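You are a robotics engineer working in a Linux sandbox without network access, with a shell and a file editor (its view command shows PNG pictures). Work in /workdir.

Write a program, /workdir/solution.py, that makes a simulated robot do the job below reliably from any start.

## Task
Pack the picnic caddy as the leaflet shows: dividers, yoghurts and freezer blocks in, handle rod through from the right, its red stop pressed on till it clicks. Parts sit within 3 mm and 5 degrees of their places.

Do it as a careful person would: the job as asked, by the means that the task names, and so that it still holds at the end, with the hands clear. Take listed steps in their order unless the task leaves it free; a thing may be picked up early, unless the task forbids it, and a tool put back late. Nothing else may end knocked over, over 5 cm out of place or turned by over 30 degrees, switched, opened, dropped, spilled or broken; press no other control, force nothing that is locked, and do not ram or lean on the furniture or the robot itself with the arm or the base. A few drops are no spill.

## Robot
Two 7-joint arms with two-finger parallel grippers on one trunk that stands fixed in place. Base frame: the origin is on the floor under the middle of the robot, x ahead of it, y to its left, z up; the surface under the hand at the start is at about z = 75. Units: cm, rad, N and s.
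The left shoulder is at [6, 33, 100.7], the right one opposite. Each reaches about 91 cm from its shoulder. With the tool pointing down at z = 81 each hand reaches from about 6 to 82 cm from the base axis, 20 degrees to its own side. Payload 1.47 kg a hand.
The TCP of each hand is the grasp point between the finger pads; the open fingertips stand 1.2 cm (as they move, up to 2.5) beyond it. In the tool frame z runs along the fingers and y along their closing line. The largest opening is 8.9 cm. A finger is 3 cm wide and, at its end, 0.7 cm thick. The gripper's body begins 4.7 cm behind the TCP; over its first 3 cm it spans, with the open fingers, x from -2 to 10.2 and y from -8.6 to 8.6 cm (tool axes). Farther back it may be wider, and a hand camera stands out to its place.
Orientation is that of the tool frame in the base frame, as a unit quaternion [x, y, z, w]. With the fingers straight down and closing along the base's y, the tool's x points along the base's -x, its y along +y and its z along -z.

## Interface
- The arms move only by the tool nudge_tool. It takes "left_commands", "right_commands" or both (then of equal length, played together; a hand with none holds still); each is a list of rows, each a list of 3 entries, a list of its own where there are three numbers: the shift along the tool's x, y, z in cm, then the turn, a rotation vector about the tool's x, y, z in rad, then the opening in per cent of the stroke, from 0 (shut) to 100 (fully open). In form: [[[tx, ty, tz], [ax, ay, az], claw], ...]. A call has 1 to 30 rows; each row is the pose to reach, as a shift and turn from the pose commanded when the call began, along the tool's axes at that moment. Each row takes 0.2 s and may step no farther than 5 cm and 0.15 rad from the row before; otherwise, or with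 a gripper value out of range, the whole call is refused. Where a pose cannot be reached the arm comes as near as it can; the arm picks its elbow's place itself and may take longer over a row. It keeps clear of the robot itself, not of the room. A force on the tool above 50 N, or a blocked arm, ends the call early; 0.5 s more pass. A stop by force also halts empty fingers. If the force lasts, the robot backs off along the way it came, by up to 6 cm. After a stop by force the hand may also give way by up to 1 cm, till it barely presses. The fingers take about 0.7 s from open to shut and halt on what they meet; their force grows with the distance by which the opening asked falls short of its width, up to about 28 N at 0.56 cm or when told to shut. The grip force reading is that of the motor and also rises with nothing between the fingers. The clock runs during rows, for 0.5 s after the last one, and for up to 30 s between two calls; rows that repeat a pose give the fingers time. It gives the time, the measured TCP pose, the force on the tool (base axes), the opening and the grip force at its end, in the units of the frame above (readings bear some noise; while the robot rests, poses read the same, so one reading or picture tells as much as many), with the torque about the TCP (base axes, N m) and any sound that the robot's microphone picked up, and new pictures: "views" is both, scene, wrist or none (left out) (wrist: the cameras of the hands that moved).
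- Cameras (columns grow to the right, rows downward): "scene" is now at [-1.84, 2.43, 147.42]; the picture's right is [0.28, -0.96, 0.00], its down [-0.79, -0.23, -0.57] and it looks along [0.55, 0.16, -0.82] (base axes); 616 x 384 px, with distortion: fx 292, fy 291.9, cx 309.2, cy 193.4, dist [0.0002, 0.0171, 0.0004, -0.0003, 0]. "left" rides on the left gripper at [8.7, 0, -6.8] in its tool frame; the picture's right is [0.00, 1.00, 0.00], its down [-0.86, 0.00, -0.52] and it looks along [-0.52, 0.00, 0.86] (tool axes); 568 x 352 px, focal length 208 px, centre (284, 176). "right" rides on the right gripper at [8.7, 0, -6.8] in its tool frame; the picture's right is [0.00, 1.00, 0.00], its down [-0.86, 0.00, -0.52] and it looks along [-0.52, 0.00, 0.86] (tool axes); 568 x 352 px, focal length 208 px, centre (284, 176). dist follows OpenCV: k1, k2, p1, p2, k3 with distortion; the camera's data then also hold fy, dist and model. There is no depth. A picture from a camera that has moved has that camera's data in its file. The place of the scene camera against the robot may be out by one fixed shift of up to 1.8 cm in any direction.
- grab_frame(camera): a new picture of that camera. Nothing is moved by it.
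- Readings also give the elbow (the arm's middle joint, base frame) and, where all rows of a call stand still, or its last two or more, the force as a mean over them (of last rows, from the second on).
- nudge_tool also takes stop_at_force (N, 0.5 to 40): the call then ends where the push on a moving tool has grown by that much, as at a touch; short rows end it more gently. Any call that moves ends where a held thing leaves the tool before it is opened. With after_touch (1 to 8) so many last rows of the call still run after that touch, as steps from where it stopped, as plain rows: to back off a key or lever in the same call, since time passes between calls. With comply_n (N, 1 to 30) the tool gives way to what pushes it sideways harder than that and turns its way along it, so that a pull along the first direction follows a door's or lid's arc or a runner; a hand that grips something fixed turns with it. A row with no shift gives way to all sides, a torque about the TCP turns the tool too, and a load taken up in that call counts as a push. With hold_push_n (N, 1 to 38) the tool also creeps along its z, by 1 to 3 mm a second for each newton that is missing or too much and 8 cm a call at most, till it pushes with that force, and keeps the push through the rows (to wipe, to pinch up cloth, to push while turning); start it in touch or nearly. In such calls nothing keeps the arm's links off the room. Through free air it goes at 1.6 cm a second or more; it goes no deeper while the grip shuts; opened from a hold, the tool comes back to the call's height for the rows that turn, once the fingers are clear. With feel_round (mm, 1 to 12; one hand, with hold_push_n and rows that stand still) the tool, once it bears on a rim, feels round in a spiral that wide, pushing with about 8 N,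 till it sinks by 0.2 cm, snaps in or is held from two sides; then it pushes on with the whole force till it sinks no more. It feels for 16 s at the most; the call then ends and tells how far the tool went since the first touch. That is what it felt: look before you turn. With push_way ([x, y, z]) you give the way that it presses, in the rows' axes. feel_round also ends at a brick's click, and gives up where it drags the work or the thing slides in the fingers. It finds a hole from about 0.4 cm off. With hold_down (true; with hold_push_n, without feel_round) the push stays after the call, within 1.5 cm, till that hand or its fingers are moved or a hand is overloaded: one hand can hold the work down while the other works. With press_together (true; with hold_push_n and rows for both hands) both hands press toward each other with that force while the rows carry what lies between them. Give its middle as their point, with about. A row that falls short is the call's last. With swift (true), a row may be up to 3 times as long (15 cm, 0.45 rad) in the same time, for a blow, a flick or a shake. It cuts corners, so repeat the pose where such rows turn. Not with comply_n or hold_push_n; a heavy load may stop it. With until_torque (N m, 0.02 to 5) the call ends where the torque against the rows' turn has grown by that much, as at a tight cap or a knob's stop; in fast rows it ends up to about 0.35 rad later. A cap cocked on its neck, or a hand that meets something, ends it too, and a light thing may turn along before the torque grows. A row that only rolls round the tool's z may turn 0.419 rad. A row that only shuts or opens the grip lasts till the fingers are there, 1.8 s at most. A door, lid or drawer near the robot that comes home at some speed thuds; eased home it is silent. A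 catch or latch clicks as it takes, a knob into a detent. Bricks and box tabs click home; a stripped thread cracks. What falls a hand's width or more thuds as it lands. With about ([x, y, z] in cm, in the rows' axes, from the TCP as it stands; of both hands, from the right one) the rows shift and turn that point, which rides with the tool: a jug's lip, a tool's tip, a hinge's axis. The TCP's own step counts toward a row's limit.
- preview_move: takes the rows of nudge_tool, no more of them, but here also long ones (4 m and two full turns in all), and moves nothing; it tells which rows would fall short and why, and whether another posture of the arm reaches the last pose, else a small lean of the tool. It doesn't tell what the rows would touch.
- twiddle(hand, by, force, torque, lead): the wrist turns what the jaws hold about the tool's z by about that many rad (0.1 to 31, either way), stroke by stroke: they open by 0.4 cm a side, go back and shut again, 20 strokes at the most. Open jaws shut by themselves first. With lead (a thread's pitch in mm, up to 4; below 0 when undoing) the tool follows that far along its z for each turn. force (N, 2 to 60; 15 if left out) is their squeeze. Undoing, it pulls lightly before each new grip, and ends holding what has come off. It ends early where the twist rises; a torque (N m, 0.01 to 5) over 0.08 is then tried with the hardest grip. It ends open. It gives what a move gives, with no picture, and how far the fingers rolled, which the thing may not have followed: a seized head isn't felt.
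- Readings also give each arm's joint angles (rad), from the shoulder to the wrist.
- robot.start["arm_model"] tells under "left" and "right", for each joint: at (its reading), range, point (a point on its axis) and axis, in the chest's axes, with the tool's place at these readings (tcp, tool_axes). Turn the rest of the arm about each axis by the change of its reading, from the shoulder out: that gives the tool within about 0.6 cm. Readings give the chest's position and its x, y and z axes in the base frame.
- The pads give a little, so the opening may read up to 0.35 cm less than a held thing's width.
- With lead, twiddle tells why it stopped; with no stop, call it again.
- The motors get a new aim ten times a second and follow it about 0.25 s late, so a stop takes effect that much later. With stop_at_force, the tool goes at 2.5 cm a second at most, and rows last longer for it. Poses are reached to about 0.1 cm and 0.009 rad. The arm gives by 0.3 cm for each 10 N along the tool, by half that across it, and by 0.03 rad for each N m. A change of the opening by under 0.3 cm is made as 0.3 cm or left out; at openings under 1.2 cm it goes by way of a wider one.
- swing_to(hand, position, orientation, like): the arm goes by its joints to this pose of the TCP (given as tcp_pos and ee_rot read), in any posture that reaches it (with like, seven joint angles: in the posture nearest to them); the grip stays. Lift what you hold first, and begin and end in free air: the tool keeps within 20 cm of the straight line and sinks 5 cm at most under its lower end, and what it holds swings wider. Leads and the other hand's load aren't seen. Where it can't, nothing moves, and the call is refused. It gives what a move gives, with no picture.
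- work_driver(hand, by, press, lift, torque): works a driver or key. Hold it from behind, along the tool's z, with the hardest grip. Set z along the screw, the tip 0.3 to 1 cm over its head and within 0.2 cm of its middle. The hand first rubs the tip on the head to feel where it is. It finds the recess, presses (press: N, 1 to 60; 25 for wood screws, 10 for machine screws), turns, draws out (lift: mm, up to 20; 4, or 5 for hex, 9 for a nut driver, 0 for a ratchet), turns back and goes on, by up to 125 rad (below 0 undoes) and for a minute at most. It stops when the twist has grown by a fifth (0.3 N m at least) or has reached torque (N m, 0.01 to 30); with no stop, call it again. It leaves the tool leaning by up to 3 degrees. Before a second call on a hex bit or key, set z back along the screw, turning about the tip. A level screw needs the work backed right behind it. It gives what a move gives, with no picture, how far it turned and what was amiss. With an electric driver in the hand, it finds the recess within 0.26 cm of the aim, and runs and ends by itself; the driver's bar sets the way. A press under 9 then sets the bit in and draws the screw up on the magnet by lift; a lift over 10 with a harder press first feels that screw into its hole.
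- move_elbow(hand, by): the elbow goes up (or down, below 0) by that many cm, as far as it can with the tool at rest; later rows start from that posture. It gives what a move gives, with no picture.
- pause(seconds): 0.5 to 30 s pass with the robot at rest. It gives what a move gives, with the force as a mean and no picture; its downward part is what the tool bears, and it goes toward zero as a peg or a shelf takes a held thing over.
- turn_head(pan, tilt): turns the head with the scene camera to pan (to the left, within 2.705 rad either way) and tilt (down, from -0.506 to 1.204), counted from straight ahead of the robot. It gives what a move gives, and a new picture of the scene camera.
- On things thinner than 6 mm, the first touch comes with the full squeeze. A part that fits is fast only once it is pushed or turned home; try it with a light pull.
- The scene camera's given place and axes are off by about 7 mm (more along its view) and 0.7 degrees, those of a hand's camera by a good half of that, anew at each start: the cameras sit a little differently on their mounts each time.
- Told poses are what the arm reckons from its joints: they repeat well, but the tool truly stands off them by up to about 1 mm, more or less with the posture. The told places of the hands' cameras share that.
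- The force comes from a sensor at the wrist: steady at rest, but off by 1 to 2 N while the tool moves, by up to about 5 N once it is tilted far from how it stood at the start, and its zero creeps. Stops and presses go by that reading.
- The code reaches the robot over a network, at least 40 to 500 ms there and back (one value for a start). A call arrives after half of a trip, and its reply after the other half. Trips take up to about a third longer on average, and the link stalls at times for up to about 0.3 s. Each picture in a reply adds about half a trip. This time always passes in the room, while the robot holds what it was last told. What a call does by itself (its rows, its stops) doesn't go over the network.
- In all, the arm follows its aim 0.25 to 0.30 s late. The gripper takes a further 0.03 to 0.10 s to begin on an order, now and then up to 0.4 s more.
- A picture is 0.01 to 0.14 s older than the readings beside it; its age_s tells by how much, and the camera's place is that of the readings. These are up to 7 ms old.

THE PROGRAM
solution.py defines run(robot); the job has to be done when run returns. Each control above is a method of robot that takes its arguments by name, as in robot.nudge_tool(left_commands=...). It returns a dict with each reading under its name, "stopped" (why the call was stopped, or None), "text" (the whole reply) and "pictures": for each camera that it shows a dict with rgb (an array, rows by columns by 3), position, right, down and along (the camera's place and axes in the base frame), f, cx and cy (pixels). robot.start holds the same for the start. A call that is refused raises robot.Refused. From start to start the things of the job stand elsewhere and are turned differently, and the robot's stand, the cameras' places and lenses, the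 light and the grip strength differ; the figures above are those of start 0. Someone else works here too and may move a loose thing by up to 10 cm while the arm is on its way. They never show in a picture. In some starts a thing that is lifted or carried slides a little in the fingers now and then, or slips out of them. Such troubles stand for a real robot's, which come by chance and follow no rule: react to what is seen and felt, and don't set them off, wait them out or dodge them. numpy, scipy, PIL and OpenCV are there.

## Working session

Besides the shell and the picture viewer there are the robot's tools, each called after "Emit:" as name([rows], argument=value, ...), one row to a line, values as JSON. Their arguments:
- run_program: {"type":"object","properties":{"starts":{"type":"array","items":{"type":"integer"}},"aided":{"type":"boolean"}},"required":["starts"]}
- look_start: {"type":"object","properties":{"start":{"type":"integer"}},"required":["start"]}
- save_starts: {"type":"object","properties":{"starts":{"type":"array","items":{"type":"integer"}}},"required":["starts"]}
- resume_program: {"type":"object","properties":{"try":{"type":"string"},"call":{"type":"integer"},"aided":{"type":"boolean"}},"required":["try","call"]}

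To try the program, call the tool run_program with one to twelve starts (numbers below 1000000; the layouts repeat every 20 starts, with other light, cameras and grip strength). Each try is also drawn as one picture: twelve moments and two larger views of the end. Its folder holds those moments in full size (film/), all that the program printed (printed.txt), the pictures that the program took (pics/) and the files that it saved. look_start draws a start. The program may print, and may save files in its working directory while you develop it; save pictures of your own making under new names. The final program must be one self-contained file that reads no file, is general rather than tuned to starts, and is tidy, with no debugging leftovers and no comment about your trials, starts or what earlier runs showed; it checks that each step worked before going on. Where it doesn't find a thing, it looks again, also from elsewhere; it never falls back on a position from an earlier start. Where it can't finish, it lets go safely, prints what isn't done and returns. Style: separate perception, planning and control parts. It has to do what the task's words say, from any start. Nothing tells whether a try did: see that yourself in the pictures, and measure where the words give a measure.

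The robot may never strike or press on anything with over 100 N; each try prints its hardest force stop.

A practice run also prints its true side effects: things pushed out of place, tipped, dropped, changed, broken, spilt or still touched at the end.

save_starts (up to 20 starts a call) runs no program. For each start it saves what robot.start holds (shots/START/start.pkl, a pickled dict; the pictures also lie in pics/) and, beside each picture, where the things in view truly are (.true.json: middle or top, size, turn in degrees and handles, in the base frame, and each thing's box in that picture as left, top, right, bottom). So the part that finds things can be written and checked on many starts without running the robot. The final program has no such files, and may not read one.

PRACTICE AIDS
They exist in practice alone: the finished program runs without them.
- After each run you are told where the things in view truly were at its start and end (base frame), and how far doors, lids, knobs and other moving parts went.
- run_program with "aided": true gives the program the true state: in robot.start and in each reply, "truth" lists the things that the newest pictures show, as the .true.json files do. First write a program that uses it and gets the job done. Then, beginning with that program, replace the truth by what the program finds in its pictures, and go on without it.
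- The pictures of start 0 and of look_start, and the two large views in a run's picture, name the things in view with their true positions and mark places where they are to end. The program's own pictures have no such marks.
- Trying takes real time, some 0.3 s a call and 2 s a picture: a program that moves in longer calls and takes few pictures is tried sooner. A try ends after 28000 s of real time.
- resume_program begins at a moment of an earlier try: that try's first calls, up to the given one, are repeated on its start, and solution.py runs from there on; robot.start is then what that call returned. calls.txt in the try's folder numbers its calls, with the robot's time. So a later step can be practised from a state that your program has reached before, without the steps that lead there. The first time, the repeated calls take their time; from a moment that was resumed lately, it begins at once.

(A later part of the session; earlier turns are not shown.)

```bash
cd /workdir && cat src/d_find.py src/d_table.py
```

```text
# ======================================================================================
# Perception: finding things by their colour and shape
# ======================================================================================

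YAW_STEPS = {'tray': 3, 'caddy': 5, 'short divider': 6, 'long divider': 3, 'rod': 2.5}
ON_A_TRAY = ('freezer block', 'grape yoghurt', 'orange yoghurt', 'short divider')
UPSIDE_DOWN = turn(X, 180)
RESTING = spreads(0.6, 0.6, 0.04, 0.2, 0.2, 4)
PROPPED = spreads(0.6, 0.6, 0.6, 4, 4, 4)
LIKELY, PLAIN = 1.25, 1.9


def pixel_grid(view):
    return np.stack(np.meshgrid(*map(np.arange, view.size)), -1)


def balance_white(view):
    """Take the camera's colour cast from the commonest bright colour at the table's level."""
    spots = view.on_level(pixel_grid(view)[::3, ::3], TABLE_TOP)
    colours = view.rgb[::3, ::3][(np.abs(spots[..., :2] - [42, 15]) < [20, 50]).all(-1)].astype('f4') + 1
    if len(colours) < 200:
        return
    colours = colours[colours.sum(1) >= np.quantile(colours.sum(1), 0.4)]
    casts, clipped = np.log((colours + 12) / (colours[:, 1:2] + 12)), colours.max(1) > 250
    seeds = casts[::1 + len(casts) // 150]
    distances = np.linalg.norm(seeds[:, None] - casts, axis=2)
    votes = np.exp(-0.5 * (distances / 0.025) ** 2) @ (colours.mean(1) ** 2 * np.where(clipped, 0.2, 1))
    white = np.argmax(votes * np.exp(-0.5 * (np.linalg.norm(seeds, axis=1) / 0.28) ** 2))
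    colours = colours[(distances[white] < 0.08) & ~clipped]
    if len(colours) > 30:
        view.mount.gains = np.median(colours.mean(1, keepdims=True) / colours, axis=0)


def free_range(view, kind, known):
    """For each pixel, how far it sees before a known body; 0 on the arms, and on bodies with the kind's colour."""
    ranges, eye = np.full(view.rgb.shape[:2], 500, 'f4'), view.camera[:3, 3]
    things = [(*arm, True) for arm in view.arms]
    things += [(body.shape, body.at(view.tools), body.kind == kind) for body in known if body.kind != 'tray']
    for solids, frame, masked in things:
        own = np.full_like(ranges, 500)
        pieces = [apply(frame, corners) for corners in solids.corners]
        for reach, points in sorted(((np.linalg.norm(p - eye, axis=1).max(), p) for p in pieces), key=lambda p: -p[0]):
            if (apply(inverse(view.camera), points)[:, 2] > 0.5).all():
                cv2.fillConvexPoly(own, cv2.convexHull(view.project(points)[0].round().astype(np.int32)), reach)
        covered = own < 500
        if masked or view.likeness(kind)[covered].sum() > 0.12 * covered.sum():
            own[covered] = 0
        ranges = np.minimum(ranges, own)
    for cover in ON_A_TRAY if kind == 'tray' else ():
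        ranges[view.likeness(cover) > 0.5] = 0
    return cv2.erode(ranges, np.ones((3, 3)))


class Evidence:
    """How much the views speak for a kind of thing at points in space; 0.2 where they don't see."""

    def __init__(self, kind, views, known):
        self.kind = kind
        self.layers = [(view, np.dstack([view.likeness(kind), free_range(view, kind, known)])) for view in views]

    def __call__(self, points):
        like, seen = 0.005, 0.025
        for view, image in self.layers:
            pixels, inside = view.project(points)
            colour, free = np.moveaxis(sample(image, pixels, cv2.INTER_NEAREST), -1, 0)
            distance = np.linalg.norm(points - view.camera[:3, 3], axis=-1)
            weight = inside * (distance < free) * (30 / distance) ** 2
            like, seen = like + weight * colour, seen + weight
        return like / seen

    def score(self, frame):
        points, weights = probes(SHAPES[self.kind], frame)
        return float(self(points[None])[0] @ weights)


def attitudes(kind, fallen):
    """The ways, up to a half turn, in which a kind of thing stands or lies."""
    if kind == 'rod' or fallen:
        tipped = turn(X if 'divider' in kind else Y, 90)
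        return [turn(Z, yaw) @ tipped for yaw in np.arange(0, 180, YAW_STEPS.get(kind, 12))]
    if kind == 'freezer block':
        return [turn(Z, yaw) for yaw in range(0, 90, 10)]
    return [turn(Z, yaw) for yaw in np.arange(0, 180, YAW_STEPS.get(kind, 180))]


@lru_cache(None)
def filling(shape, count):
    """Points inside a shape. They crowd toward its ends, which alone tell where it lies along its length."""
    points = shape.low + (shape.high - shape.low) * np.random.default_rng(0).beta(0.6, 0.6, (8000, 3))
    return points[shape.depth(points) < 0][:count]


def probes(shape, frame, cell=0.4):
    """Points inside a shape at a pose and just beside it, with the weights that make a score of their colour."""
    inside = filling(shape, round(400 * cell ** 1.5 + 50))
    beside, random = inside.copy(), np.random.default_rng(0)
    axes = np.argsort(np.abs(frame[2, :3]))
    for index, point in enumerate(beside):
        axis, side = axes[index % 2], index % 4 // 2 * 2 - 1
        point[axis] = side * (shape.high[axis] + random.uniform(1, 3.5) * cell)
    return apply(frame, np.vstack([inside, beside])), np.repeat([1, -0.7], len(inside)) / len(inside)


def at_rest(shape, attitude):
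    """The pose in which a shape that is turned so rests on the level 0."""
    return moved(attitude, -apply(attitude, np.vstack(shape.corners))[:, 2].min() * Z)


def candidates(evidence, area, count, fallen=False, floor=TABLE_TOP):
    """The likeliest poses, with their scores, at rest on a floor within an area that is given by its corners."""
    kind = evidence.kind
    shape, cell = SHAPES[kind], 0.8 if kind in ('tray', 'caddy') else 0.4
    rim = int(np.linalg.norm(np.maximum(-shape.low, shape.high)[:2 if kind == 'tray' else 3]) / cell) + 8
    xs, ys = (np.arange(low - rim * cell, high + rim * cell, cell) for low, high in zip(*area))
    grid = np.stack(np.meshgrid(xs, ys, [floor], indexing='ij'), -1)[:, :, 0]

    @lru_cache(None)
    def level(height):
        return evidence(grid + (TRAY_FLOOR + height * cell) * Z)

    def score_map(frame):
        points, weights = probes(shape, frame, cell)
        return sum(weight * level(k)[rim + i:len(xs) - rim + i, rim + j:len(ys) - rim + j]
                   for (i, j, k), weight in zip(np.round(points / cell).astype(int), weights))

    frames = [at_rest(shape, attitude) for attitude in attitudes(kind, fallen)]
    scores = np.array([score_map(frame) for frame in frames])
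    best = scores.max(0)
    peaks = np.argwhere((best >= cv2.dilate(best, np.ones((7, 7)))) & (best > max(0.15, 0.4 * best.max())))
    peaks = sorted(peaks, key=lambda peak: -best[tuple(peak)])[:count]
    return [(float(best[i, j]), moved(frames[scores[:, i, j].argmax()], grid[rim + i, rim + j])) for i, j in peaks]


def leaning(evidence, frame):
    """The score and the pose, near a given one and at any slant, that has a shape most in its colour."""
    random, points = np.random.default_rng(0), filling(SHAPES[evidence.kind], 120) @ frame[:3, :3].T
    mean, spread = np.zeros(6), np.diag(spreads(1.2, 1.2, 1.5, 20, 20, 12) ** 2)
    for _ in range(20):
        draws = random.multivariate_normal(mean, spread, 200)
        placed = points @ Rotation.from_rotvec(-draws[:, 3:]).as_matrix() + (frame[:3, 3] + draws[:, :3])[:, None]
        scores = (evidence(placed) * (placed[..., 2] > TABLE_TOP)).mean(1) - 0.03 * (draws[:, 3:] ** 2).sum(1)
        best = draws[np.argsort(-scores)[:30]]
        mean, spread = best.mean(0), 0.6 * np.cov(best.T) + 0.4 * spread
    return float(scores.max()), pose(frame[:3, 3] + mean[:3], rotation(mean[3:]) @ frame[:3, :3])


def floor_under(frame, known):
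    """The height of the tray or the table under a pose."""
    on_tray = any((np.abs(apply(inverse(body.pose), frame[:3, 3])) < body.shape.high)[:2].all()
                  for body in known if body.kind == 'tray')
    return TABLE_TOP + TRAY_FLOOR * on_tray


def overlap(body, others):
    """Whether a body takes up room that one of the others has."""
    points = apply(body.at(), filling(body.shape, 150))
    return any(np.mean(other.shape.depth(apply(inverse(other.at()), points)) < 0) > 0.06
               for other in others if other.kind != 'tray' and not holder(other))


def variants(kind, frame):
    """Poses that the colour alone hardly tells from a given one."""
    frames = [frame]
    if kind == 'freezer block':
        frames += [frame @ turn(Z, 30), frame @ turn(Z, -30)]
    if kind == 'rod':
        frames += [moved(frame, ROD_CRADLE * Z)]
    if kind in ('rod', 'stop') or frame[2, 2] < 0.7:
        frames += [frame @ UPSIDE_DOWN for frame in frames]
    return frames


def best_fit(kind, frame, views, known, spread):
    """The body that fits the views best, of those at about a pose."""
    bodies = [Body(kind, variant) for variant in variants(kind, frame)]
    near = sorted(views, key=lambda view: -fame(view, bodies[0]))[:4]
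    for body in bodies:
        fit(near, {body: spread}, known, reaches=(8, 5, 3, 2))
        if 0.4 < body.support < AMPLE_SUPPORT and ('divider' in kind or not stands(body.origin)):
            try_around(near, body, body.origin if spread is PROPPED else body.pose, known, spread, 0.0)
        if not stands(body.pose):
            fit(near, {body: PROPPED}, known)
            lowest = min(apply(body.pose, body.shape.skeleton), key=lambda point: point[2])
            sunk = floor_under(pose(lowest), known) - lowest[2]
            if sunk > 0.2:
                body.pose = moved(body.pose, sunk * Z)
                fit(near, {body: RESTING}, known)
    return max(bodies, key=merit)


def choose(evidence, bodies, known, count, least):
    """The best of some fitted bodies that are clear of each other, and are seen at least so clearly."""
    totals = [merit(body) + evidence.score(body.pose) for body in bodies]
    found = []
    for index in np.argsort(totals)[::-1]:
        if totals[index] > least and len(found) < count and not overlap(bodies[index], known + found):
            found.append(bodies[index])
    return found


def grounded(frame, known):
    """A pose that was found at the table's level, raised onto the tray if it lies over one."""
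    return moved(frame, (floor_under(frame, known) - TABLE_TOP) * Z)


def find(kind, views, area, known, count, floors, credible):
    """Up to count further credible bodies of a kind that rest in the usual way within an area.

    Unless those are plain to see, bodies that lie or lean anyhow on the floors compete with them;
    floors pairs areas with their heights.
    """
    def fitted(frames, spread):
        return [body for body in (best_fit(kind, frame, views, known, spread) for frame in frames) if credible(body)]

    evidence = Evidence(kind, views, known)
    bodies = fitted([grounded(frame, known) for _, frame in candidates(evidence, area, count + 3)], RESTING)
    if len(choose(evidence, bodies, known, count, PLAIN)) < count:
        seeds = [seed for (area, floor), fallen in product(floors, (False, True))
                 for seed in candidates(evidence, area, count + 1, fallen, floor)]
        frames = [grounded(frame, known) for frame in best_of(seeds, count + 3)]
        slanted = best_of([leaning(evidence, frame) for frame in frames], count + 1)
        bodies += fitted(frames[:count + 1] + slanted, PROPPED)
    return choose(evidence, bodies, known, count, LIKELY)


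def best_of(scored, count):
    return [frame for _, frame in sorted(scored, key=lambda pair: -pair[0])[:count]]


def fame(view, body):
    """How large and how whole a view would show a body."""
    frame = body.at(view.tools)
    inside = view.project(apply(frame, body.shape.skeleton))[1]
    return inside.mean() / np.linalg.norm(frame[:3, 3] - view.camera[:3, 3])


def near_by(views, body):
    """Whether any of the views is near enough to judge a part."""
    return max(fame(view, body) for view in views) > 1 / 48


def stands(frame):
    return abs(frame[2, 2]) > 0.97


# ======================================================================================
# Perception: the state of the table
# ======================================================================================

REACHABLE = ((22, -70), (72, 70))
TABLE_FRONT = 13
HELD = spreads(0.15, 0.1, 0.15, 0.6, 1.5, 0.6)
SEATED = spreads(0.04, 0.04, 0.02, 0.2, 0.2, 0.3)


def label_score(views, frame, bodies):
    """How much the front wall of a caddy at this pose looks like the label; 0.2 where it isn't seen."""
    points = apply(frame, box(np.linspace(-3.5, 3.5, 8), (-CADDY_HALF_WIDTH - 0.1,), np.linspace(2.3, 3.8, 4)))
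    total, weight = 0.2 * 0.05, 0.05
    for view in views:
        pixels, inside = view.project(points)
        toward = view.camera[:3, 3] - points
        area = np.maximum(0, unit(toward) @ -frame[:3, 1] - 0.15) * 30 ** 2 / (toward ** 2).sum(1)
        area *= inside & ~hidden(view, points, bodies)
        total += np.mean(area * sample(view.likeness('label'), pixels[None])[0])
        weight += np.mean(area)
    return total / weight


def aim_roughly(view, bodies):
    """Turn a camera on its mount till known bodies fall on their colours."""
    slides = np.stack(np.meshgrid(*[np.arange(-24, 25)] * 2), -1).reshape(-1, 1, 2)
    pixels = {body: view.project(apply(body.at(), filling(body.shape, 100)))[0] for body in bodies}
    scores = sum(sample(view.likeness(body.kind), pixels[body] + slides).mean(1) for body in bodies)
    across, down = slides[scores.argmax(), 0] / view.focal
    view.mount.error = view.mount.error @ pose(matrix=rotation((down, -across, 0)))


def misfit(kind, frame, place):
    """How far a pose is off a part's place, in units of the 3 mm and 5 degrees that are allowed."""
    offset = inverse(place) @ frame
    angle = angle_between(offset[:3, 2], Z)
    if 'divider' in kind or kind == 'freezer block':
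        angle = np.hypot(angle, wrap(yaw_of(offset), 180 if 'divider' in kind else 90))
    return float(max(np.linalg.norm(offset[:3, 3]) / 0.3, angle / 5))


def slide(body, before):
    """How far either end of a body lies from where it was with another pose."""
    ends = [body.shape.low * Z, body.shape.high * Z]
    return float(np.abs(apply(before, ends) - apply(body.pose, ends)).max())


def in_grooves(kind, frame):
    """The place of a divider that stands so near to it that it has to be in those grooves; else None."""
    return next((place for other, place in DIVIDERS
                 if other == kind and misfit(kind, frame, place) < 3 and abs(frame[2, 3] - place[2, 3]) < 0.3), None)


def play(body):
    """How far a body may be from where it is thought to be."""
    if body.carrier in HANDS:
        return HELD
    return SEATED if body.carrier and in_grooves(body.kind, body.pose) is not None else RESTING


class Table:
    """What the pictures have shown of the two trays, the caddy and the parts."""

    def __init__(self):
        self.mounts = {hand: Mount(spreads(0.4, 0.4, 0.5, 0.6, 0.6, 0.6)) for hand in HANDS}
        self.mounts['scene'] = Mount(spreads(1.2, 1.2, 1.2, 0.8, 0.8, 0.8))
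        self.trays, self.caddy, self.parts = [], None, []
        self.known, self.clues, self.failed_grips = False, [], []

    @property
    def bodies(self):
        return [*self.trays, *filter(None, [self.caddy]), *self.parts]

    @property
    def frame(self):
        """On the table midway between the trays, with x toward the right one and y to the back."""
        left, right = (tray.pose[:3, 3] for tray in self.trays)
        return flat(*(left + right)[:2] / 2, TABLE_TOP, np.degrees(np.arctan2(*(right - left)[1::-1])))

    @property
    def half_gap(self):
        return gap(*(tray.pose for tray in self.trays))[0] / 2 - SHAPES['tray'].high[0]

    def area(self, beyond, front, back):
        """Corners of the area that reaches so far beyond the trays' inner edges, and around their middles."""
        half = self.half_gap + beyond
        corners = apply(self.frame, box((-half, half), (-front, back), (0,)))[:, :2]
        return corners.min(0), corners.max(0)

    def obstacles(self, *apart_from):
        """The resting bodies, and the room kept for the leaflet and whatever else stands at the back."""
        fixtures = [Body('backdrop', self.frame), Body('clips', self.trays[0].pose)]
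        return [body for body in self.bodies if body not in apart_from and not holder(body)] + fixtures

    def of_kind(self, kind):
        return [part for part in self.parts if part.kind == kind]

    def missing(self):
        return [kind for kind, count in COUNTS.items() if len(self.of_kind(kind)) < count]

    def packed(self):
        return [part for part in self.parts if part.carrier is self.caddy]

    def held_by(self, hand):
        return next((body for body in self.bodies if body.carrier == hand), None)

    def seated(self, kind, place, limit):
        """The part of a kind that sits at a place in the caddy, within a limit of misfit."""
        return next((part for part in self.of_kind(kind)
                     if part.carrier is self.caddy and misfit(kind, part.pose, place) < limit), None)

    def spare(self, kind):
        """The parts of a kind that are neither held nor in one of their places."""
        placed = [self.seated(kind, place, 1 if 'divider' in kind else 4) for other, place in PLACES if other == kind]
        return [part for part in self.of_kind(kind) if part not in placed and not holder(part)]

    def rest(self, part, frame):
        """Note that a body rests at a pose in the base frame; in the caddy it moves with that."""
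        if part is self.caddy:
            part.pose, part.carrier = flat(*frame[:2, 3], TABLE_TOP, yaw_of(frame)), None
            return
        local = inverse(self.caddy.pose) @ frame
        reach = CADDY_HALF_LENGTH + ROD_END * (local[2, 3] > 12)
        inside = (np.abs(local[:2, 3]) < [reach, CADDY_HALF_WIDTH]).all()
        place = in_grooves(part.kind, local)
        part.pose, part.carrier = (local if place is None else place, self.caddy) if inside else (frame, None)

    def forget(self, part, tools):
        self.parts.remove(part)
        self.clues.append(part.at(tools)[:3, 3])

    def sketch(self, views):
        """Roughly place the trays, and the caddy between them."""
        frames = [frame for _, frame in candidates(Evidence('tray', views, []), REACHABLE, 6)]
        frames = frames[:1] + [frame for frame in frames if gap(frame, frames[0])[0] > 40][:1]
        if len(frames) < 2:
            raise Trouble('the two trays were not found')
        self.trays = [Body('tray', pose(frame[:3, 3], frame @ turn(Z, 180 * (frame[1, 0] > 0))))
                      for frame in sorted(frames, key=lambda frame: -frame[1, 3])]
        self.caddy = Body('caddy', self.spot_caddy(views))

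    def spot_caddy(self, views):
        others = [part for part in self.parts if part.carrier is not self.caddy]
        found = candidates(Evidence('caddy', views, others), self.area(0, 8, 17), 1)
        if not found:
            raise Trouble('the caddy was not found')
        return found[0][1]

    def calibrate(self, views, scene):
        """From views all round: find everything, and with it how each camera sits on its mount."""
        mounts = [self.mounts[hand] for hand in HANDS]
        self.parts = []
        self.sketch(views + [scene])
        fit(views, {body: RESTING for body in self.bodies}, [], mounts, (12, 8, 6, 4, 3, 2))
        for _ in range(2):
            self.add_missing(views)
            fit(views, {body: RESTING if stands(body.pose) else PROPPED for body in [self.caddy, *self.parts]},
                self.trays, mounts, (4, 3, 2, 1.5))
        if self.caddy.support < LEAST_SUPPORT:
            raise Trouble('the caddy was not seen clearly')
        aim_roughly(scene, self.bodies)
        fit([scene], {body: SEATED for body in self.bodies}, [], [scene.mount], (5, 4, 3, 2, 2))
        self.read_label(views + [scene])
        self.known = True

    def read_label(self, views):
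        """Tell the empty caddy's front from its back."""
        self.caddy.pose = max((self.caddy.pose, self.caddy.pose @ turn(Z, 180)),
                              key=lambda frame: label_score(views, frame, self.bodies))

    def add_packed(self, views):
        """Find missing parts that are in their places in the caddy."""
        for kind, place in DIVIDERS + ITEMS:
            if kind in self.missing() and not self.seated(kind, place, 4):
                part = best_fit(kind, self.caddy.pose @ place, views, self.bodies, RESTING)
                there = misfit(kind, inverse(self.caddy.pose) @ part.pose, place) < 4
                if there and part.shown and part.support > CLEAR_SUPPORT and near_by(views, part):
                    self.parts.append(part)
                    self.rest(part, self.squared(part))

    def add_missing(self, views, fallen=False):
        """Find parts that are missing: those that rest in the usual way, and if asked those that have fallen."""
        corners = apply(self.caddy.pose, self.caddy.shape.skeleton)[:, :2]
        floors = [(self.area(37, TABLE_FRONT, 19), TABLE_TOP)]
        floors += [((corners.min(0), corners.max(0)), TABLE_TOP + level) for level in (5.1, 10.1)]
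        for kind in self.missing():
            count = COUNTS[kind] - len(self.of_kind(kind))
            for part in find(kind, views, self.area(37, TABLE_FRONT, 17), self.bodies, count, floors * fallen,
                             lambda body: near_by(views, body) and self.bears(body)):
                self.parts.append(part)
                self.rest(part, self.squared(part))

    def bears(self, body):
        """Whether a body would be on the table or on something else, rather than in the air."""
        points = apply(body.pose, body.shape.skeleton)
        gaps = [other.shape.depth(apply(inverse(other.at()), points)).min() for other in self.obstacles()]
        over_the_table = (inverse(self.frame) @ body.pose)[1, 3] > -TABLE_FRONT
        return over_the_table and min(points[:, 2].min() - TABLE_TOP, *gaps) < 0.9

    def squared(self, part):
        """A part's pose with a set spin: for a standing yoghurt or block nearest to the trays', for the rod x down."""
        if part.kind == 'rod':
            return spun(part.pose, -Z)
        if part.kind not in dict(ITEMS) or not stands(part.pose):
            return part.pose
        off = yaw_of(part.pose) - yaw_of(self.trays[1].pose)
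        return part.pose @ turn(Z, wrap(off, 90) - off if part.kind == 'freezer block' else -off)

    def confirm(self, views, *bodies):
        """Follow bodies that are about where they were thought to be; gives those that aren't.

        One that seems to have moved has to be seen more clearly.
        """
        free = {body: play(body) for body in bodies}
        if self.caddy in bodies:
            free = {**dict.fromkeys(self.packed(), SEATED), **free}
        before = {body: body.pose for body in free}
        fit(views, free, self.bodies, reaches=(4, 3, 2, 1.5))
        for body in bodies:
            boxed_in = body.carrier is self.caddy and body.kind != 'rod'
            enough = CLEAR_SUPPORT if boxed_in else AMPLE_SUPPORT
            if body.shown and body.support < enough and free[body] is not SEATED:
                others = [other for other in self.bodies if other is not body]
                try_around(views, body, before[body], others, play(body), 0.1)
        astray = [body for body in bodies
                  if body.support < (CLEAR_SUPPORT if gap(before[body], body.pose)[0] > 1 else LEAST_SUPPORT)]
        for body in set(bodies) - set(astray):
            body.doubts = 0
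        for body in free:
            if body in astray or free[body] is SEATED:
                body.pose = before[body]
        return astray

    def track(self, views, *bodies):
        astray = self.confirm(views, *bodies)
        for body in astray:
            body.doubts += 1
        if astray:
            raise Trouble(f'the {astray[0].kind} is not where it was')

    def review(self, views, from_above=False):
        """Check all that the views show: follow the caddy wherever it went, forget parts that are gone.

        Items in their compartments are judged only from above, unless they are in doubt.
        """
        if self.confirm(views, self.caddy) and self.caddy.shown:
            frame = self.spot_caddy(views)
            self.caddy.pose = min((frame, frame @ turn(Z, 180)), key=lambda option: gap(option, self.caddy.pose)[1])
            self.confirm(views, self.caddy)
        for part in [part for part in self.parts if part.doubts and not part.carrier]:
            self.forget(part, None)
        settled = [] if from_above else [self.seated(kind, place, 4) for kind, place in ITEMS]
        resting = [part for part in self.parts if not holder(part) and near_by(views, part)
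                   and (part.doubts or play(part) is RESTING and part not in settled)]
        for part in self.confirm(views, *resting):
            if part.shown:
                self.forget(part, None)
```

```bash
cd /workdir && cat src/c_fit.py
```

```text
# ======================================================================================
# Perception: cameras and model fitting
# ======================================================================================

HANDS = ('left', 'right')
OPPONENT = np.array([[0.33, 0.34, 0.33], [0.8, -0.8, 0.0], [0.4, 0.4, -0.8]], 'f4')

# Hue and its tolerance, then the least and the greatest depth of colour, against the table's white.
TINTS = {
    'tray': (150, 30, 0.07, 0.28),
    'caddy': (-63, 9, 0.27, 0.75),
    'label': (-130, 30, 0.14, 1.0),
    'short divider': (-72, 10, 0.14, 0.40),
    'long divider': (-72, 10, 0.14, 0.40),
    'freezer block': (148, 16, 0.28, 2.0),
    'grape yoghurt': (24, 38, 0.14, 2.0),
    'orange yoghurt': (-59, 21, 0.22, 2.0),
    'rod': (-43, 12, 0.22, 0.65),
    'stop': (-6, 12, 0.5, 2.0),
}


class Mount:
    """What is known of one camera: the error of its told place, and its colour cast."""

    def __init__(self, spread):
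        self.error = np.eye(4)
        self.spread = np.array(spread, float)
        self.gains = np.ones(3, 'f4')


class View:
    """One picture, with the camera's pose and the state of both hands."""

    def __init__(self, name, picture, mount, tools, openings, elbows):
        self.name, self.mount, self.tools = name, mount, tools
        self.rgb = np.asarray(picture['rgb'])
        axes = np.array([picture[key] for key in ('right', 'down', 'along')], float).T
        self.told = pose(picture['position'], Rotation.from_matrix(axes).as_matrix())
        self.focal = np.array([picture['f'], picture.get('fy', picture['f'])], float)
        self.centre = np.array([picture['cx'], picture['cy']], float) - 0.5
        if picture.get('dist') is not None:
            lens = np.array([[self.focal[0], 0, self.centre[0]], [0, self.focal[1], self.centre[1]], [0, 0, 1]])
            self.rgb = cv2.undistort(self.rgb, lens, np.array(picture['dist'], float))
        self.size = np.array(self.rgb.shape[1::-1])
        self.colours = self.rgb.astype('f4') @ OPPONENT.T
        self.wobble, self.likenesses = np.eye(4), {}
        self.arms = [(arm_solids(tools[hand], openings[hand], elbows[hand], hand != name), tools[hand])
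                     for hand in HANDS]

    @property
    def camera(self):
        return self.told @ self.mount.error @ self.wobble

    def project(self, points):
        """Pixels of points in the base frame, and whether they fall inside the picture."""
        local = apply(inverse(self.camera), points)
        pixels = local[..., :2] / np.maximum(local[..., 2:], 0.1) * self.focal + self.centre
        inside = (local[..., 2] > 1) & ((pixels > 3) & (pixels < self.size - 4)).all(-1)
        return pixels, inside

    def rays(self, pixels):
        local = (np.asarray(pixels, float) - self.centre) / self.focal
        return np.concatenate([local, np.ones_like(local[..., :1])], -1) @ self.camera[:3, :3].T

    def likeness(self, kind):
        """How much each pixel has the colour of a kind of thing, from 0 to 1."""
        if kind not in self.likenesses:
            logs = np.log(cv2.GaussianBlur(self.rgb.astype('f4'), (0, 0), 0.7) * self.mount.gains + 12)
            red, blue = logs[..., 0] - logs[..., 1], logs[..., 2] - logs[..., 1]
            hue, tolerance, least, greatest = TINTS[kind]
            depth = np.hypot(red, blue)
            margins = ((tolerance - np.abs(wrap(np.degrees(np.arctan2(blue, red)) - hue))) / 6,
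                       (depth - least) / 0.05, (greatest - depth) / 0.1)
            self.likenesses[kind] = np.clip(np.minimum.reduce(margins) + 0.5, 0, 1)
        return self.likenesses[kind]

    def on_level(self, pixels, height):
        """Where the pixels' rays meet a horizontal plane."""
        rays, eye = self.rays(pixels), self.camera[:3, 3]
        return eye + rays * ((height - eye[2]) / np.minimum(rays[..., 2:], -1e-3))


class Body:
    """A thing with a pose: in the base frame, a hand's tool frame or another body's frame."""

    def __init__(self, kind, frame, carrier=None):
        self.kind, self.shape, self.pose, self.carrier = kind, SHAPES[kind], frame, carrier
        self.origin = frame
        self.support, self.tint, self.shown = 0.0, 0.0, False
        self.doubts, self.corrections = 0, 0

    def at(self, tools=None):
        """The pose in the base frame, with the hands at these poses."""
        if self.carrier in HANDS:
            return tools[self.carrier] @ self.pose
        return self.carrier.at(tools) @ self.pose if self.carrier else self.pose

    def stiffness(self, spread):
        """Inverse covariance in the body's axes, of a spread in its carrier's axes.

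        A held body turns about the pads, any other about its own origin. A round one keeps its spin.
        """
        pivot = PAD_MIDDLE if self.carrier in HANDS else self.pose[:3, 3]
        rates = adjoint(shift(*-pivot) @ self.pose) / spread[:, None]
        return rates.T @ rates + np.diag([0, 0, 0, 0, 0, 1e7 * bool(self.shape.profile)])


def sample(image, pixels, method=cv2.INTER_LINEAR):
    pixels = pixels.astype('f4')
    return cv2.remap(image, pixels[..., 0], pixels[..., 1], method)


def holder(body):
    """The hand that carries a body, if any."""
    return holder(body.carrier) if isinstance(body.carrier, Body) else body.carrier


def hidden(view, points, others, margin=0.08):
    """Which points in the base frame lie behind an arm or one of the bodies."""
    result = np.zeros(len(points), bool)
    eye = view.camera[:3, 3]
    for solids, frame in view.arms + [(body.shape, body.at(view.tools)) for body in others]:
        back = inverse(frame)
        local_eye, local = apply(back, eye), apply(back, points)
        near = ~result & solids.may_block(local_eye, local)
        if near.any():
            result[near] = solids.blocks(local_eye, local[near], margin)
    return result


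class Trace:
    """The edge points of a body that one view shows."""

    def __init__(self, view, body, others):
        self.view, self.body = view, body
        frame, eye = body.at(view.tools), view.camera[:3, 3]
        local_eye = apply(inverse(frame), eye)
        points, tangents = body.shape.edges(local_eye)
        keep = view.project(apply(frame, points))[1]
        keep[keep] = ~body.shape.blocks(local_eye, points[keep])
        points, tangents = points[keep], tangents[keep]
        rays = points - local_eye
        sideways = unit(np.cross(rays, tangents)) * np.linalg.norm(rays, axis=1)[:, None] / view.focal[0]
        keep = np.abs((unit(rays) * tangents).sum(1)) < 0.97
        for offset in (-2, 2):
            keep &= ~hidden(view, apply(frame, points + offset * sideways), others, 0.3)
        covered = [body.shape.blocks(local_eye, local_eye + 3 * (rays + offset * sideways), 0.0)
                   for offset in (-0.7, 0.7)]
        tangents = np.where((covered[1] & ~covered[0])[:, None], -tangents, tangents)
        self.points, self.tangents = points[keep], tangents[keep]
        self.outline = (covered[0] != covered[1])[keep]

    def place(self):
        """Camera-frame points, pixels and pixel normals, which point outward on the outline."""
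        view = self.view
        frame = inverse(view.camera) @ self.body.at(view.tools)
        local = apply(frame, self.points)
        normals = unit(np.cross(local, self.tangents @ frame[:3, :3].T)[:, :2])
        return local, local[:, :2] / local[:, 2:] * view.focal + view.centre, normals, frame

    def measure(self, reach):
        """Look along each normal for the edge; keep where it is and how distinct."""
        _, pixels, normals, _ = self.place()
        step = 0.5 if reach < 5 else 1.0
        offsets = np.arange(-np.ceil(reach / step) - 2, np.ceil(reach / step) + 3) * step
        along = normals[:, ::-1] * [1, -1]
        profile = 0
        for tap in (-1.2, 0, 1.2):
            at = ((pixels + tap * along)[:, None] + offsets[:, None] * normals[:, None]).astype('f4')
            profile = profile + cv2.remap(self.view.colours, at[..., 0], at[..., 1], cv2.INTER_CUBIC,
                                          borderMode=cv2.BORDER_REPLICATE) / 3
        slope = np.linalg.norm(profile[:, 2:] - profile[:, :-2], axis=2) / (2 * step)
        before, middle, after = slope[:, :-2], slope[:, 1:-1], slope[:, 2:]
        peaks = np.where((middle >= before) & (middle > after), middle, 0)
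        best = (peaks * np.exp(-0.5 * (offsets[2:-2] / (0.6 * reach)) ** 2)).argmax(1)
        a, b, c = (values[np.arange(len(best)), best] for values in (before, peaks, after))
        found = offsets[2:-2][best] + step * np.clip(0.5 * (a - c) / np.minimum(a - 2 * b + c, -1e-6), -0.5, 0.5)
        self.targets = pixels + found[:, None] * normals
        self.strength = b ** 2 / (b ** 2 + 8.0 ** 2)

    def linearise(self):
        """Residuals in pixels, and their rates for a small motion of the body and of the camera."""
        local, pixels, normals, frame = self.place()
        lateral = normals * self.view.focal / local[:, 2:]
        rate = np.c_[lateral, -(lateral * local[:, :2]).sum(1) / local[:, 2]]
        turned = rate @ frame[:3, :3]
        return (((self.targets - pixels) * normals).sum(1),
                np.c_[turned, np.cross(self.points, turned)], -np.c_[rate, np.cross(local, rate)])


def spreads(x, y, z, about_x, about_y, about_z):
    return np.array([x, y, z, *np.radians([about_x, about_y, about_z])])


VIEW_WOBBLE = spreads(0.05, 0.05, 0.05, 0.1, 0.1, 0.1)
LEAST_SUPPORT, CLEAR_SUPPORT, AMPLE_SUPPORT = 0.55, 0.75, 0.92


def fit(views, free, others=(), mounts=(), reaches=(4, 3, 2, 2, 1.5)):
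    """Move bodies, and camera mounts, till the bodies' edges lie on those in the views.

    free maps each body to how far it may be from its present pose, along and about its
    carrier's axes. Each body's support becomes the share of its outline that was found in place,
    or less where its colour is lacking.
    """
    slots = ([(body, 'pose', body.stiffness(spread)) for body, spread in free.items()]
             + [(mount, 'error', np.diag(mount.spread ** -2)) for mount in mounts]
             + [(view, 'wobble', np.diag(VIEW_WOBBLE ** -2)) for view in views])
    index = {id(owner): np.arange(6 * i, 6 * i + 6) for i, (owner, _, _) in enumerate(slots)}
    for view in views:
        view.wobble = np.eye(4)
    origins = [np.eye(4) if field == 'error' else getattr(owner, field) for owner, field, _ in slots]
    stiffness = block_diag(*[block for _, _, block in slots])
    everything = list(dict.fromkeys([*free, *others]))
    for reach in reaches:
        traces = [Trace(view, body, [other for other in everything if other is not body])
                  for view in views for body in free]
        traces = [trace for trace in traces if len(trace.points) > 3]
        for trace in traces:
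            trace.measure(reach)
        for scale in (0.6 * reach, 0.3 * reach, 0.25 * reach):
            strays = [inverse(origin) @ getattr(owner, field) for origin, (owner, field, _) in zip(origins, slots)]
            matrix = stiffness.copy()
            vector = -stiffness @ np.concatenate([np.r_[stray[:3, 3], rotvec(stray)] for stray in strays])
            for trace in traces:
                residual, by_body, by_camera = trace.linearise()
                weight = trace.strength * np.where(trace.outline, 1.0, 0.4) / (1 + (residual / scale) ** 2)
                terms = [(trace.body, by_body), (trace.view, by_camera), (trace.view.mount, by_camera),
                         (trace.body.carrier, by_body @ adjoint(inverse(trace.body.pose)))]
                columns = np.concatenate([index[id(owner)] for owner, _ in terms if id(owner) in index])
                rates = np.hstack([rate for owner, rate in terms if id(owner) in index])
                matrix[np.ix_(columns, columns)] += rates.T @ (weight[:, None] * rates)
                vector[columns] += rates.T @ (weight * residual)
            for (owner, field, _), step in zip(slots, np.linalg.solve(matrix, vector).reshape(-1, 6)):
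                setattr(owner, field, getattr(owner, field) @ pose(step[:3], rotation(step[3:])))
    for body in free:
        own = [trace for trace in traces if trace.body is body]
        body.tint, body.shown = tint(own), sum(trace.outline.sum() for trace in own) > 20
        body.support = support(own) * min(1.0, 0.4 + 4 * body.tint)
    return traces


def runs_lengthwise(shape, tangents):
    return np.abs(tangents[:, np.argmax(shape.high - shape.low)]) > 0.8


def tint(traces):
    """The share of the pixels just inside an outline that have the body's colour."""
    total, count = 0.0, 1e-6
    for trace in traces:
        _, pixels, normals, _ = trace.place()
        total += sample(trace.view.likeness(trace.body.kind), (pixels - 2 * normals)[None])[0] @ trace.outline
        count += trace.outline.sum()
    return float(total / count)


def support(traces):
    """The share of an outline that was found in place.

    Its ends count as much as its long sides, and each view about as much as any other.
    """
    total, weight = 0.0, 1e-6
    for trace in traces:
        hits = (np.abs(trace.linearise()[0]) < 1.0) & (trace.strength > 0.15)
        lengthwise = runs_lengthwise(trace.body.shape, trace.tangents)
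        for group in (hits[trace.outline & lengthwise], hits[trace.outline & ~lengthwise]):
            total += group.sum() / (len(group) + 15)
            weight += len(group) / (len(group) + 15)
    return float(total / weight)


def merit(body):
    """How well a fitted body's outline and colour agree with the views; standing on its head is less likely."""
    return body.support + 0.5 * body.tint - 0.05 * (body.pose[2, 2] < -0.9 and not holder(body))


def edge_maps(view, blur):
    """For each of eight directions, how distinct an edge across it lies within so many pixels."""
    colours = cv2.GaussianBlur(view.colours, (0, 0), 0.8)
    across, down = (cv2.Sobel(colours, -1, dx, 1 - dx, scale=0.125) for dx in (1, 0))
    whole = (across ** 2 + down ** 2).sum(2) + 1e-6
    maps = []
    for c, s, _ in ring(1, 0, 16)[:8]:
        share = ((c * across + s * down) ** 2).sum(2)
        maps.append(cv2.dilate((share / (share + 5.0 ** 2) * (share / whole) ** 3).astype('f4'),
                               np.ones((2 * blur + 1,) * 2)))
    return np.array(maps)


def scan(views, body, others, count=3):
    """The likeliest poses of a body that slid and turned a little: on the table, or between the pads."""
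    plane = shift(*PAD_MIDDLE) @ turn(X, 90) if body.carrier in HANDS else pose(body.pose[:3, 3])
    in_plane = inverse(plane) @ body.pose
    radius = np.linalg.norm(apply(in_plane, body.shape.skeleton)[:, :2], axis=1).max()
    spins = body.shape.profile and abs(in_plane[2, 2]) > 0.95
    angles = np.linspace(-24, 24, 2 * round(1.7 * radius) + 1) if not spins else [0.0]
    slides = np.stack(np.meshgrid(*[np.linspace(-2, 2, 21)] * 2, [0], indexing='ij'), -1).reshape(-1, 3)
    scores = np.zeros((len(angles), len(slides)))
    for view in views:
        trace, frame = Trace(view, body, others), body.at(view.tools) @ inverse(in_plane)
        if trace.outline.sum() < 10:
            continue
        maps = edge_maps(view, int(np.ceil(0.1 * view.focal[0] / gap(frame, view.camera)[0])))
        points, tangents = trace.points[trace.outline], trace.tangents[trace.outline]
        lengthwise = runs_lengthwise(body.shape, tangents)
        weights = 1 / (np.where(lengthwise, lengthwise.sum(), (~lengthwise).sum()) + 15)
        for row, angle in zip(scores, angles):
            turned = frame @ turn(Z, angle) @ in_plane
            ways = view.project(apply(turned, points + 0.1 * tangents))[0] - view.project(apply(turned, points))[0]
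            directions = np.round(np.arctan2(ways[:, 0], -ways[:, 1]) * 8 / np.pi).astype(int) % 8
            pixels, inside = view.project(apply(turned, points) + (slides @ frame[:3, :3].T)[:, None])
            columns, lines = np.moveaxis(np.where(inside[..., None], pixels.round(), 0).astype(int), -1, 0)
            row += (maps[directions, lines, columns] * inside) @ weights
    scores = scores.reshape(len(angles), 21, 21)
    peaks = np.argwhere(scores >= maximum_filter(scores, 5))
    return [plane @ shift(*slides[21 * i + j]) @ turn(Z, angles[k]) @ in_plane
            for k, i, j in sorted(peaks, key=lambda peak: -scores[tuple(peak)])[:count]]


def apparent_shift(views, body, frame):
    """By how many pixels a body would move in the views, at the most, if it had another pose."""
    change = inverse(body.pose) @ frame
    points = [body.shape.low * Z, body.shape.high * Z] if body.shape.profile else np.vstack(body.shape.corners)
    shifts = [0.0]
    for view in views:
        (a, inside), (b, _) = (view.project(apply(body.at(view.tools) @ t, points)) for t in (np.eye(4), change))
        shifts += list(np.linalg.norm(a - b, axis=1)[inside])
    return max(shifts)


def try_around(views, body, origin, others, spread, margin):
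    """Fit a body anew from the likeliest poses near one.

    A pose elsewhere has to look different, and better by a margin.
    """
    first = body.pose
    fits = [(merit(body) + margin, body.pose, body.support, body.tint)]
    body.pose = origin
    for body.pose in scan(views, body, others):
        fit(views, {body: spread}, others, reaches=(4, 3, 2, 1.5))
        same = np.less(gap(first, body.pose), (0.5, 3)).all()
        if body.shown and (same or apparent_shift(views, body, first) > 3):
            fits.append((merit(body) + margin * same, body.pose, body.support, body.tint))
    _, body.pose, body.support, body.tint = max(fits, key=lambda option: option[0])
    body.shown = True
```

```bash
cd /workdir && ls dev && cat dev/build.py dev/hooks.py dev/t_from.py dev/from.cfg; echo ----; cat dev/drop.py dev/cfg.py
```

```text
allmock.sh
ba.py
build.py
c1.py
c10.py
c2.py
c3.py
c4.py
c5.py
c6.py
c7.py
c8.py
c9.py
camstats.pkl
cfg.py
drop.py
ed.py
err_src.py
feat.pkl
final_err.py
from.cfg
he_left14.npy
he_right14.npy
hooks.py
jumps.py
k1.py
k10.py
k11.py
k12.py
k13.py
k14.py
k15.py
k16.py
k17.py
k2.py
k20.py
k21.py
k22.py
k23.py
k24.py
k25.py
k26.py
k3.py
k4.py
k5.py
k6.py
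k7.py
k8.py
k9.py
lib0.py
lib1.py
m1.py
m10.py
m11.py
m12.py
m14.pkl
m2.py
m3.py
m4.py
m5.py
m6.py
m7.py
m8.py
m9.py
meas.py
measure.py
mock.py
mont.py
moved.py
p1.py
p2.py
p3.py
p4.py
place_err.py
prof.py
q1.py
r1.py
r2.py
r3.py
reach.py
reach2.py
rect.py
s1.py
t1.py
t2.py
t3.py
t4.py
t5.py
t_far.py
t_from.py
t_peek.py
t_slip.py
t_unwind.py
w1.py
who_moved.py
import sys,glob
parts=[open(f).read() for f in sorted(glob.glob('/workdir/src/*.py'))]
parts+=[open('/workdir/dev/'+f).read() for f in sys.argv[1:]]
s=''.join(parts); compile(s,'solution.py','exec'); open('/workdir/solution.py','w').write(s); print(len(s.splitlines()),'lines')


# ---- development hooks ----
import pickle, time, traceback, json, sys
np.set_printoptions(precision=2, suppress=True, linewidth=200)
KINDS = {'picnic caddy': 'caddy', 'short divider': 'short divider', 'long divider': 'long divider', 'freezer block': 'freezer block',
         'grape yoghurt': 'grape yoghurt', 'orange yoghurt': 'orange yoghurt', 'handle rod': 'rod', 'red end stop': 'stop'}
_print = print
def note(*a):
    with open('notes.txt', 'a') as f: _print(SPY.n, round(SPY.clock), *a, file=f)
def print(*a):
    note('PRINT', *a)
    if sys.exc_info()[0] and sys.exc_info()[0] is not Trouble: note(traceback.format_exc()); _print('EXC', sys.exc_info()[0].__name__)
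    if a not in SAID: _print(f'[{SPY.n}]', *[str(x)[:130] for x in a])
    SAID.add(a)
SAID = set()
class Spy:
    def __init__(s, robot): s.r = robot; s.start = robot.start; s.Refused = robot.Refused; s.n = 0; s.truth = robot.start.get('truth'); s.clock = 0
    def __getattr__(s, name):
        def call(**kw):
            s.n += 1
            r = getattr(s.r, name)(**kw)
            if r.get('truth'): s.truth = r['truth']
            s.clock = r.get('clock', s.clock)
            if 'left_elbow' in r:
                with open('log.txt', 'a') as f: _print(s.n, name, r['clock'], {k: v for k, v in kw.items() if 'commands' not in k}, *[(h[0].upper(), len(kw.get(h + '_commands', [])), r[h + '_tcp_pos'], r[h + '_elbow'], r[h + '_joint angles'][:3], r[h + '_joint angles'][6], r[h + '_opening'], r[h + '_wrist_force']) for h in HANDS if h + '_commands' in kw or kw.get('hand') == h], 'STOP' if r['stopped'] else '', file=f)
            for ln in r.get('text', '').splitlines():
                if not ln.startswith(('clock', 'left_', 'right_', 'chest', 'head', 'left joints', 'right joints')) and 'as much as was asked' not in ln and name not in ('grab_frame', 'move_elbow'): note('   !', name, ln[:300], '| heard:', r.get('heard'))
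            return r
        return call
SPY = None
_view = Pilot.view
def view(self, camera, pictures):
    v = _view(self, camera, pictures); v.n = SPY.n; v.truth = SPY.truth
    d = dict(cam=camera, rgb=cv2.imencode('.png', v.rgb)[1], told=v.told, focal=v.focal, centre=v.centre, tools=v.tools, openings=self.openings, elbows=self.elbows, truth=SPY.truth, error=v.mount.error, gains=v.mount.gains,
             bodies=[(b.kind, b.at(v.tools), holder(b), b.carrier is self.table.caddy) for b in self.table.bodies], clock=SPY.clock)
    pickle.dump(d, open('v%04d.pkl' % v.n, 'wb'))
    return v
Pilot.view = view
_fit = fit
def fit(views, free, *a, **k):
    tr = _fit(views, free, *a, **k)
    for v in views: v.traces = [(t.place()[1], t.linearise()[0], t.strength) for t in tr if t.view is v]
    return tr
def overlay(views):
    for v in views:
        s = 2
        im = cv2.resize(v.rgb[..., ::-1], None, fx=s, fy=s, interpolation=cv2.INTER_CUBIC).copy()
        for t in getattr(v, 'traces', []):
            for p, e, st in zip(*t):
                c = (0, 0, 0) if st < .15 else (0, 255, 0) if abs(e) < .5 else (0, 255, 255) if abs(e) < 1 else (0, 0, 255)
                cv2.circle(im, tuple(np.round(((p + .5) * s - .5) * 8).astype(int)), 6, c, -1, cv2.LINE_AA, 3)
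        cv2.imwrite('o%04d.jpg' % v.n, im if v.name == 'scene' else im[::-1, ::-1], [1, 85])
def true_error(b, views):
    T = [t for v in views for t in v.truth or [] if any(n in t['name'] and k == b.kind for n, k in KINDS.items())]
    if not T: return ''
    p = b.at(views[-1].tools)[:3, 3] + 7.85 * Z * (b.kind == 'caddy')
    t = min(T, key=lambda t: np.linalg.norm(p - t['centre']))
    return f"err{(p - t['centre']).round(2)} tilt {t['tilt']}"
_confirm = Table.confirm
def confirm(self, views, *bodies):
    before = [b.pose for b in bodies]
    out = _confirm(self, views, *bodies)
    for v in views:
        tr = [t for t in (Trace(v, b, [o for o in self.bodies if o is not b]) for b in bodies) if len(t.points) > 3]
        for t in tr: t.measure(1.5)
        v.traces = [(t.place()[1], t.linearise()[0], t.strength) for t in tr]
    overlay(views)
    note('  see', '+'.join(v.name[0] for v in views), *[f"| {b.kind}{'@' + b.carrier[0] if b.carrier in HANDS else ''} s{b.support:.2f}{'' if b.shown else '?'} d{gap(p, b.pose)[0]:.2f}/{gap(p, b.pose)[1]:.1f} {true_error(b, views)}" for p, b in zip(before, bodies)])
    return out
Table.confirm = confirm
def wrap_method(cls, name, after=None, before=None):
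    f = getattr(cls, name)
    def g(self, *a, **k):
        if before: before(self, *a, **k)
        r = f(self, *a, **k)
        if after: after(self, r, *a, **k)
        return r
    setattr(cls, name, g)
wrap_method(Job, 'attempt', before=lambda s, name, step: note('STEP', name))
wrap_method(Pilot, 'unwind', before=lambda s, h: note('UNWIND', h, s.state[h + '_joint angles']), after=lambda s, r, h: note('  unwound', s.state[h + '_joint angles']))
wrap_method(Job, 'recover', before=lambda s: note('RECOVER'))
wrap_method(Table, 'calibrate', after=lambda s, r, views, scene: (overlay(views + [scene]), note('calibrated', s.missing(), 'caddy', s.caddy.pose[:2, 3], round(yaw_of(s.caddy.pose)), *[f'| {b.kind[:6]} {true_error(b, [scene])}' for b in s.bodies[2:]])))
wrap_method(Table, 'forget', before=lambda s, p, tools: note('FORGET', p.kind, p.at(tools)[:3, 3]))
wrap_method(Table, 'rest', after=lambda s, r, p, f: note('  rest', p.kind, 'in caddy' if p.carrier else '', p.pose[:3, 3], p.pose[:3, 2], round(p.support, 2)) if s.caddy.support and SPY.n > 40 else 0)
wrap_method(Pilot, 'close_on', after=lambda s, r, w, o: note('  grip', w.hand, w.part.kind, 'asked', round(s.asked[w.hand], 2), 'got', s.openings[w.hand], s.state[w.hand + '_grip_force']))
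wrap_method(Pilot, 'feel', after=lambda s, r, hand, goal, force, step=0: note('  feel', hand, force, r, 'short', (s.tools[hand] - goal)[:3, 3], s.force(hand)))
wrap_method(Pilot, 'advance_both', after=lambda s, r, way: note('  both', round(way, 2), s.force('left'), s.force('right'), s.tools['left'][:3, 3], s.tools['right'][:3, 3], s.clicked))
_set_down = Pilot.set_down
def set_down(s, part, frame):
    held, hand = part.pose, part.carrier
    _set_down(s, part, frame)
    foot = part.shape.low * Z; tool = s.tools[hand]; R = tool[:3, :3].T
    note('  foot', part.kind[:2], hand[0], *(R @ (apply(tool @ held, foot) - apply(frame, foot))).round(3)[:2], 'tcp', *(R @ (tool - frame @ inverse(held))[:3, 3]).round(3)[:2])
Pilot.set_down = set_down
def noted(fn):
    def g(table, parts, *a):
        t0 = time.time(); c, w = fn(table, parts, *a)
        note('  plan', parts[0].kind, round(c, 2), *([w.hand, w.part.at()[:3, 3], 'tool z', (w.part.at() @ w.grip)[:3, 2], 'grip', w.grip[:3, 3], 'yaw', round(lean_and_yaw(w.part.at() @ w.grip)[1]), 'open', round(w.opening, 2)] if w else []), f'{time.time() - t0:.1f}s')
        return c, w
    return g
plan_fetch, plan_lift = noted(plan_fetch), noted(plan_lift)
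_plan_handover = plan_handover
def plan_handover(*a):
    t0 = time.time(); r = _plan_handover(*a); note('  handover', round(r[0], 2), r[1][:3, 2], r[2][:3, 3], r[2][:3, 2], f'{time.time() - t0:.1f}s'); return r
_plan_turn = plan_turn
def plan_turn(table, goal, lift):
    r = _plan_turn(table, goal, lift); note('  turn', round(r[0], 2), r[1].hand, r[1].grip[:3, 3], 'to', goal[:2, 3]); return r
_run = run
def run(robot):
    global SPY
    SPY = Spy(robot)
    try: _run(SPY)
    except Exception: note(traceback.format_exc()); _print('CRASH', traceback.format_exc()[-200:])
    _print('calls', SPY.n, 'clock', round(SPY.clock))

def run(robot):
    """Go on with the job from a logged table state."""
    global SPY
    SPY = Spy(robot)
    import pickle
    cfg = eval(open('/workdir/dev/from.cfg').read())
    cfg = min(cfg, key=lambda c: np.linalg.norm(pickle.load(open(c['state'], 'rb'))['tools']['left'][:3, 3] - robot.start['left_tcp_pos']))
    src = open('/workdir/dev/lib1.py').read().split('def load_table')[1].split('def true_err')[0]
    exec('def load_table' + src, globals())
    J = Job(SPY); d = pickle.load(open(cfg['state'], 'rb')); T = load_table(d); T.known = True
    for f in cfg['mounts']:
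        m = pickle.load(open(f, 'rb')); T.mounts[m['cam']].error, T.mounts[m['cam']].gains = m['error'], m['gains']
    J.table = J.pilot.table = T
    for p in T.parts:
        if p.carrier in HANDS:
            J.pilot.asked[p.carrier] = 0
            p.origin = [b[1] for b in pickle.load(open(cfg['origin'], 'rb'))['bodies'] if b[0] == p.kind][0]
    steps = J.steps()[cfg['step']]; J.steps = lambda: list(steps)
    _print(J.do()[:2])
[dict(state='/workdir/runs/046_start2001/v0147.pkl', mounts=['/workdir/runs/046_start2001/v0%d.pkl' % n for n in (146, 147, 157)], step=slice(4,6)),
 dict(state='/workdir/runs/046_start2005/v0140.pkl', mounts=['/workdir/runs/046_start2005/v0%d.pkl' % n for n in (139, 140, 149)], step=slice(4,None))]
----

# ---- development: emulated slips ----
DROP = dict(kinds=None, p=0.6, most=4, skip=())
RNG = np.random.default_rng()
_pick = Pilot.pick
DROPS = []
def pick(self, way, lift=2.5):
    _pick(self, way, lift)
    hand, part = way.hand, way.part
    fresh = not any(k == part.kind and n == len([p for p in self.table.of_kind(k) if p.carrier is self.table.caddy]) for k, n in DROPS)
    if lift < 2 or not fresh or len(DROPS) >= DROP['most'] or not any(k in part.kind for k in DROP['kinds']) or RNG.random() > DROP['p']: return
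    DROPS.append((part.kind, len([p for p in self.table.of_kind(part.kind) if p.carrier is self.table.caddy])))
    t = self.tools[hand]; h = RNG.uniform(*DROP.get('h', (0.5, 5))); a = RNG.uniform(0, 6.28); tilt = RNG.uniform(*DROP.get('tilt', (0, 22)))
    goal = pose(t[:3, 3] + h * Z + RNG.uniform(0, DROP.get('side', 0)) * unit((self.table.caddy.pose - t)[:3, 3] * [1, 1, 0]), turn((np.cos(a), np.sin(a), 0), tilt) @ t)
    note('DROP', part.kind, round(h, 1), round(tilt))
    self.go(hand, moved(t, h * Z)); self.go(hand, goal); asked = self.asked[hand]
    self.grip(hand, self.openings[hand] + 1.6); self.go(hand, moved(goal, 5 * Z)); self.grip(hand, asked)
    self.check_hold(hand)
Pilot.pick = pick
_steps = Job.steps
Job.steps = lambda s: [st for st in _steps(s) if not any(k in st[0] for k in DROP['skip'])]
DROP.update(kinds=('divider',), p=1.0, most=4, skip=('yoghurt','block','rod','stop','check'), tilt=(0,10), h=(4,10), side=2.0)
```

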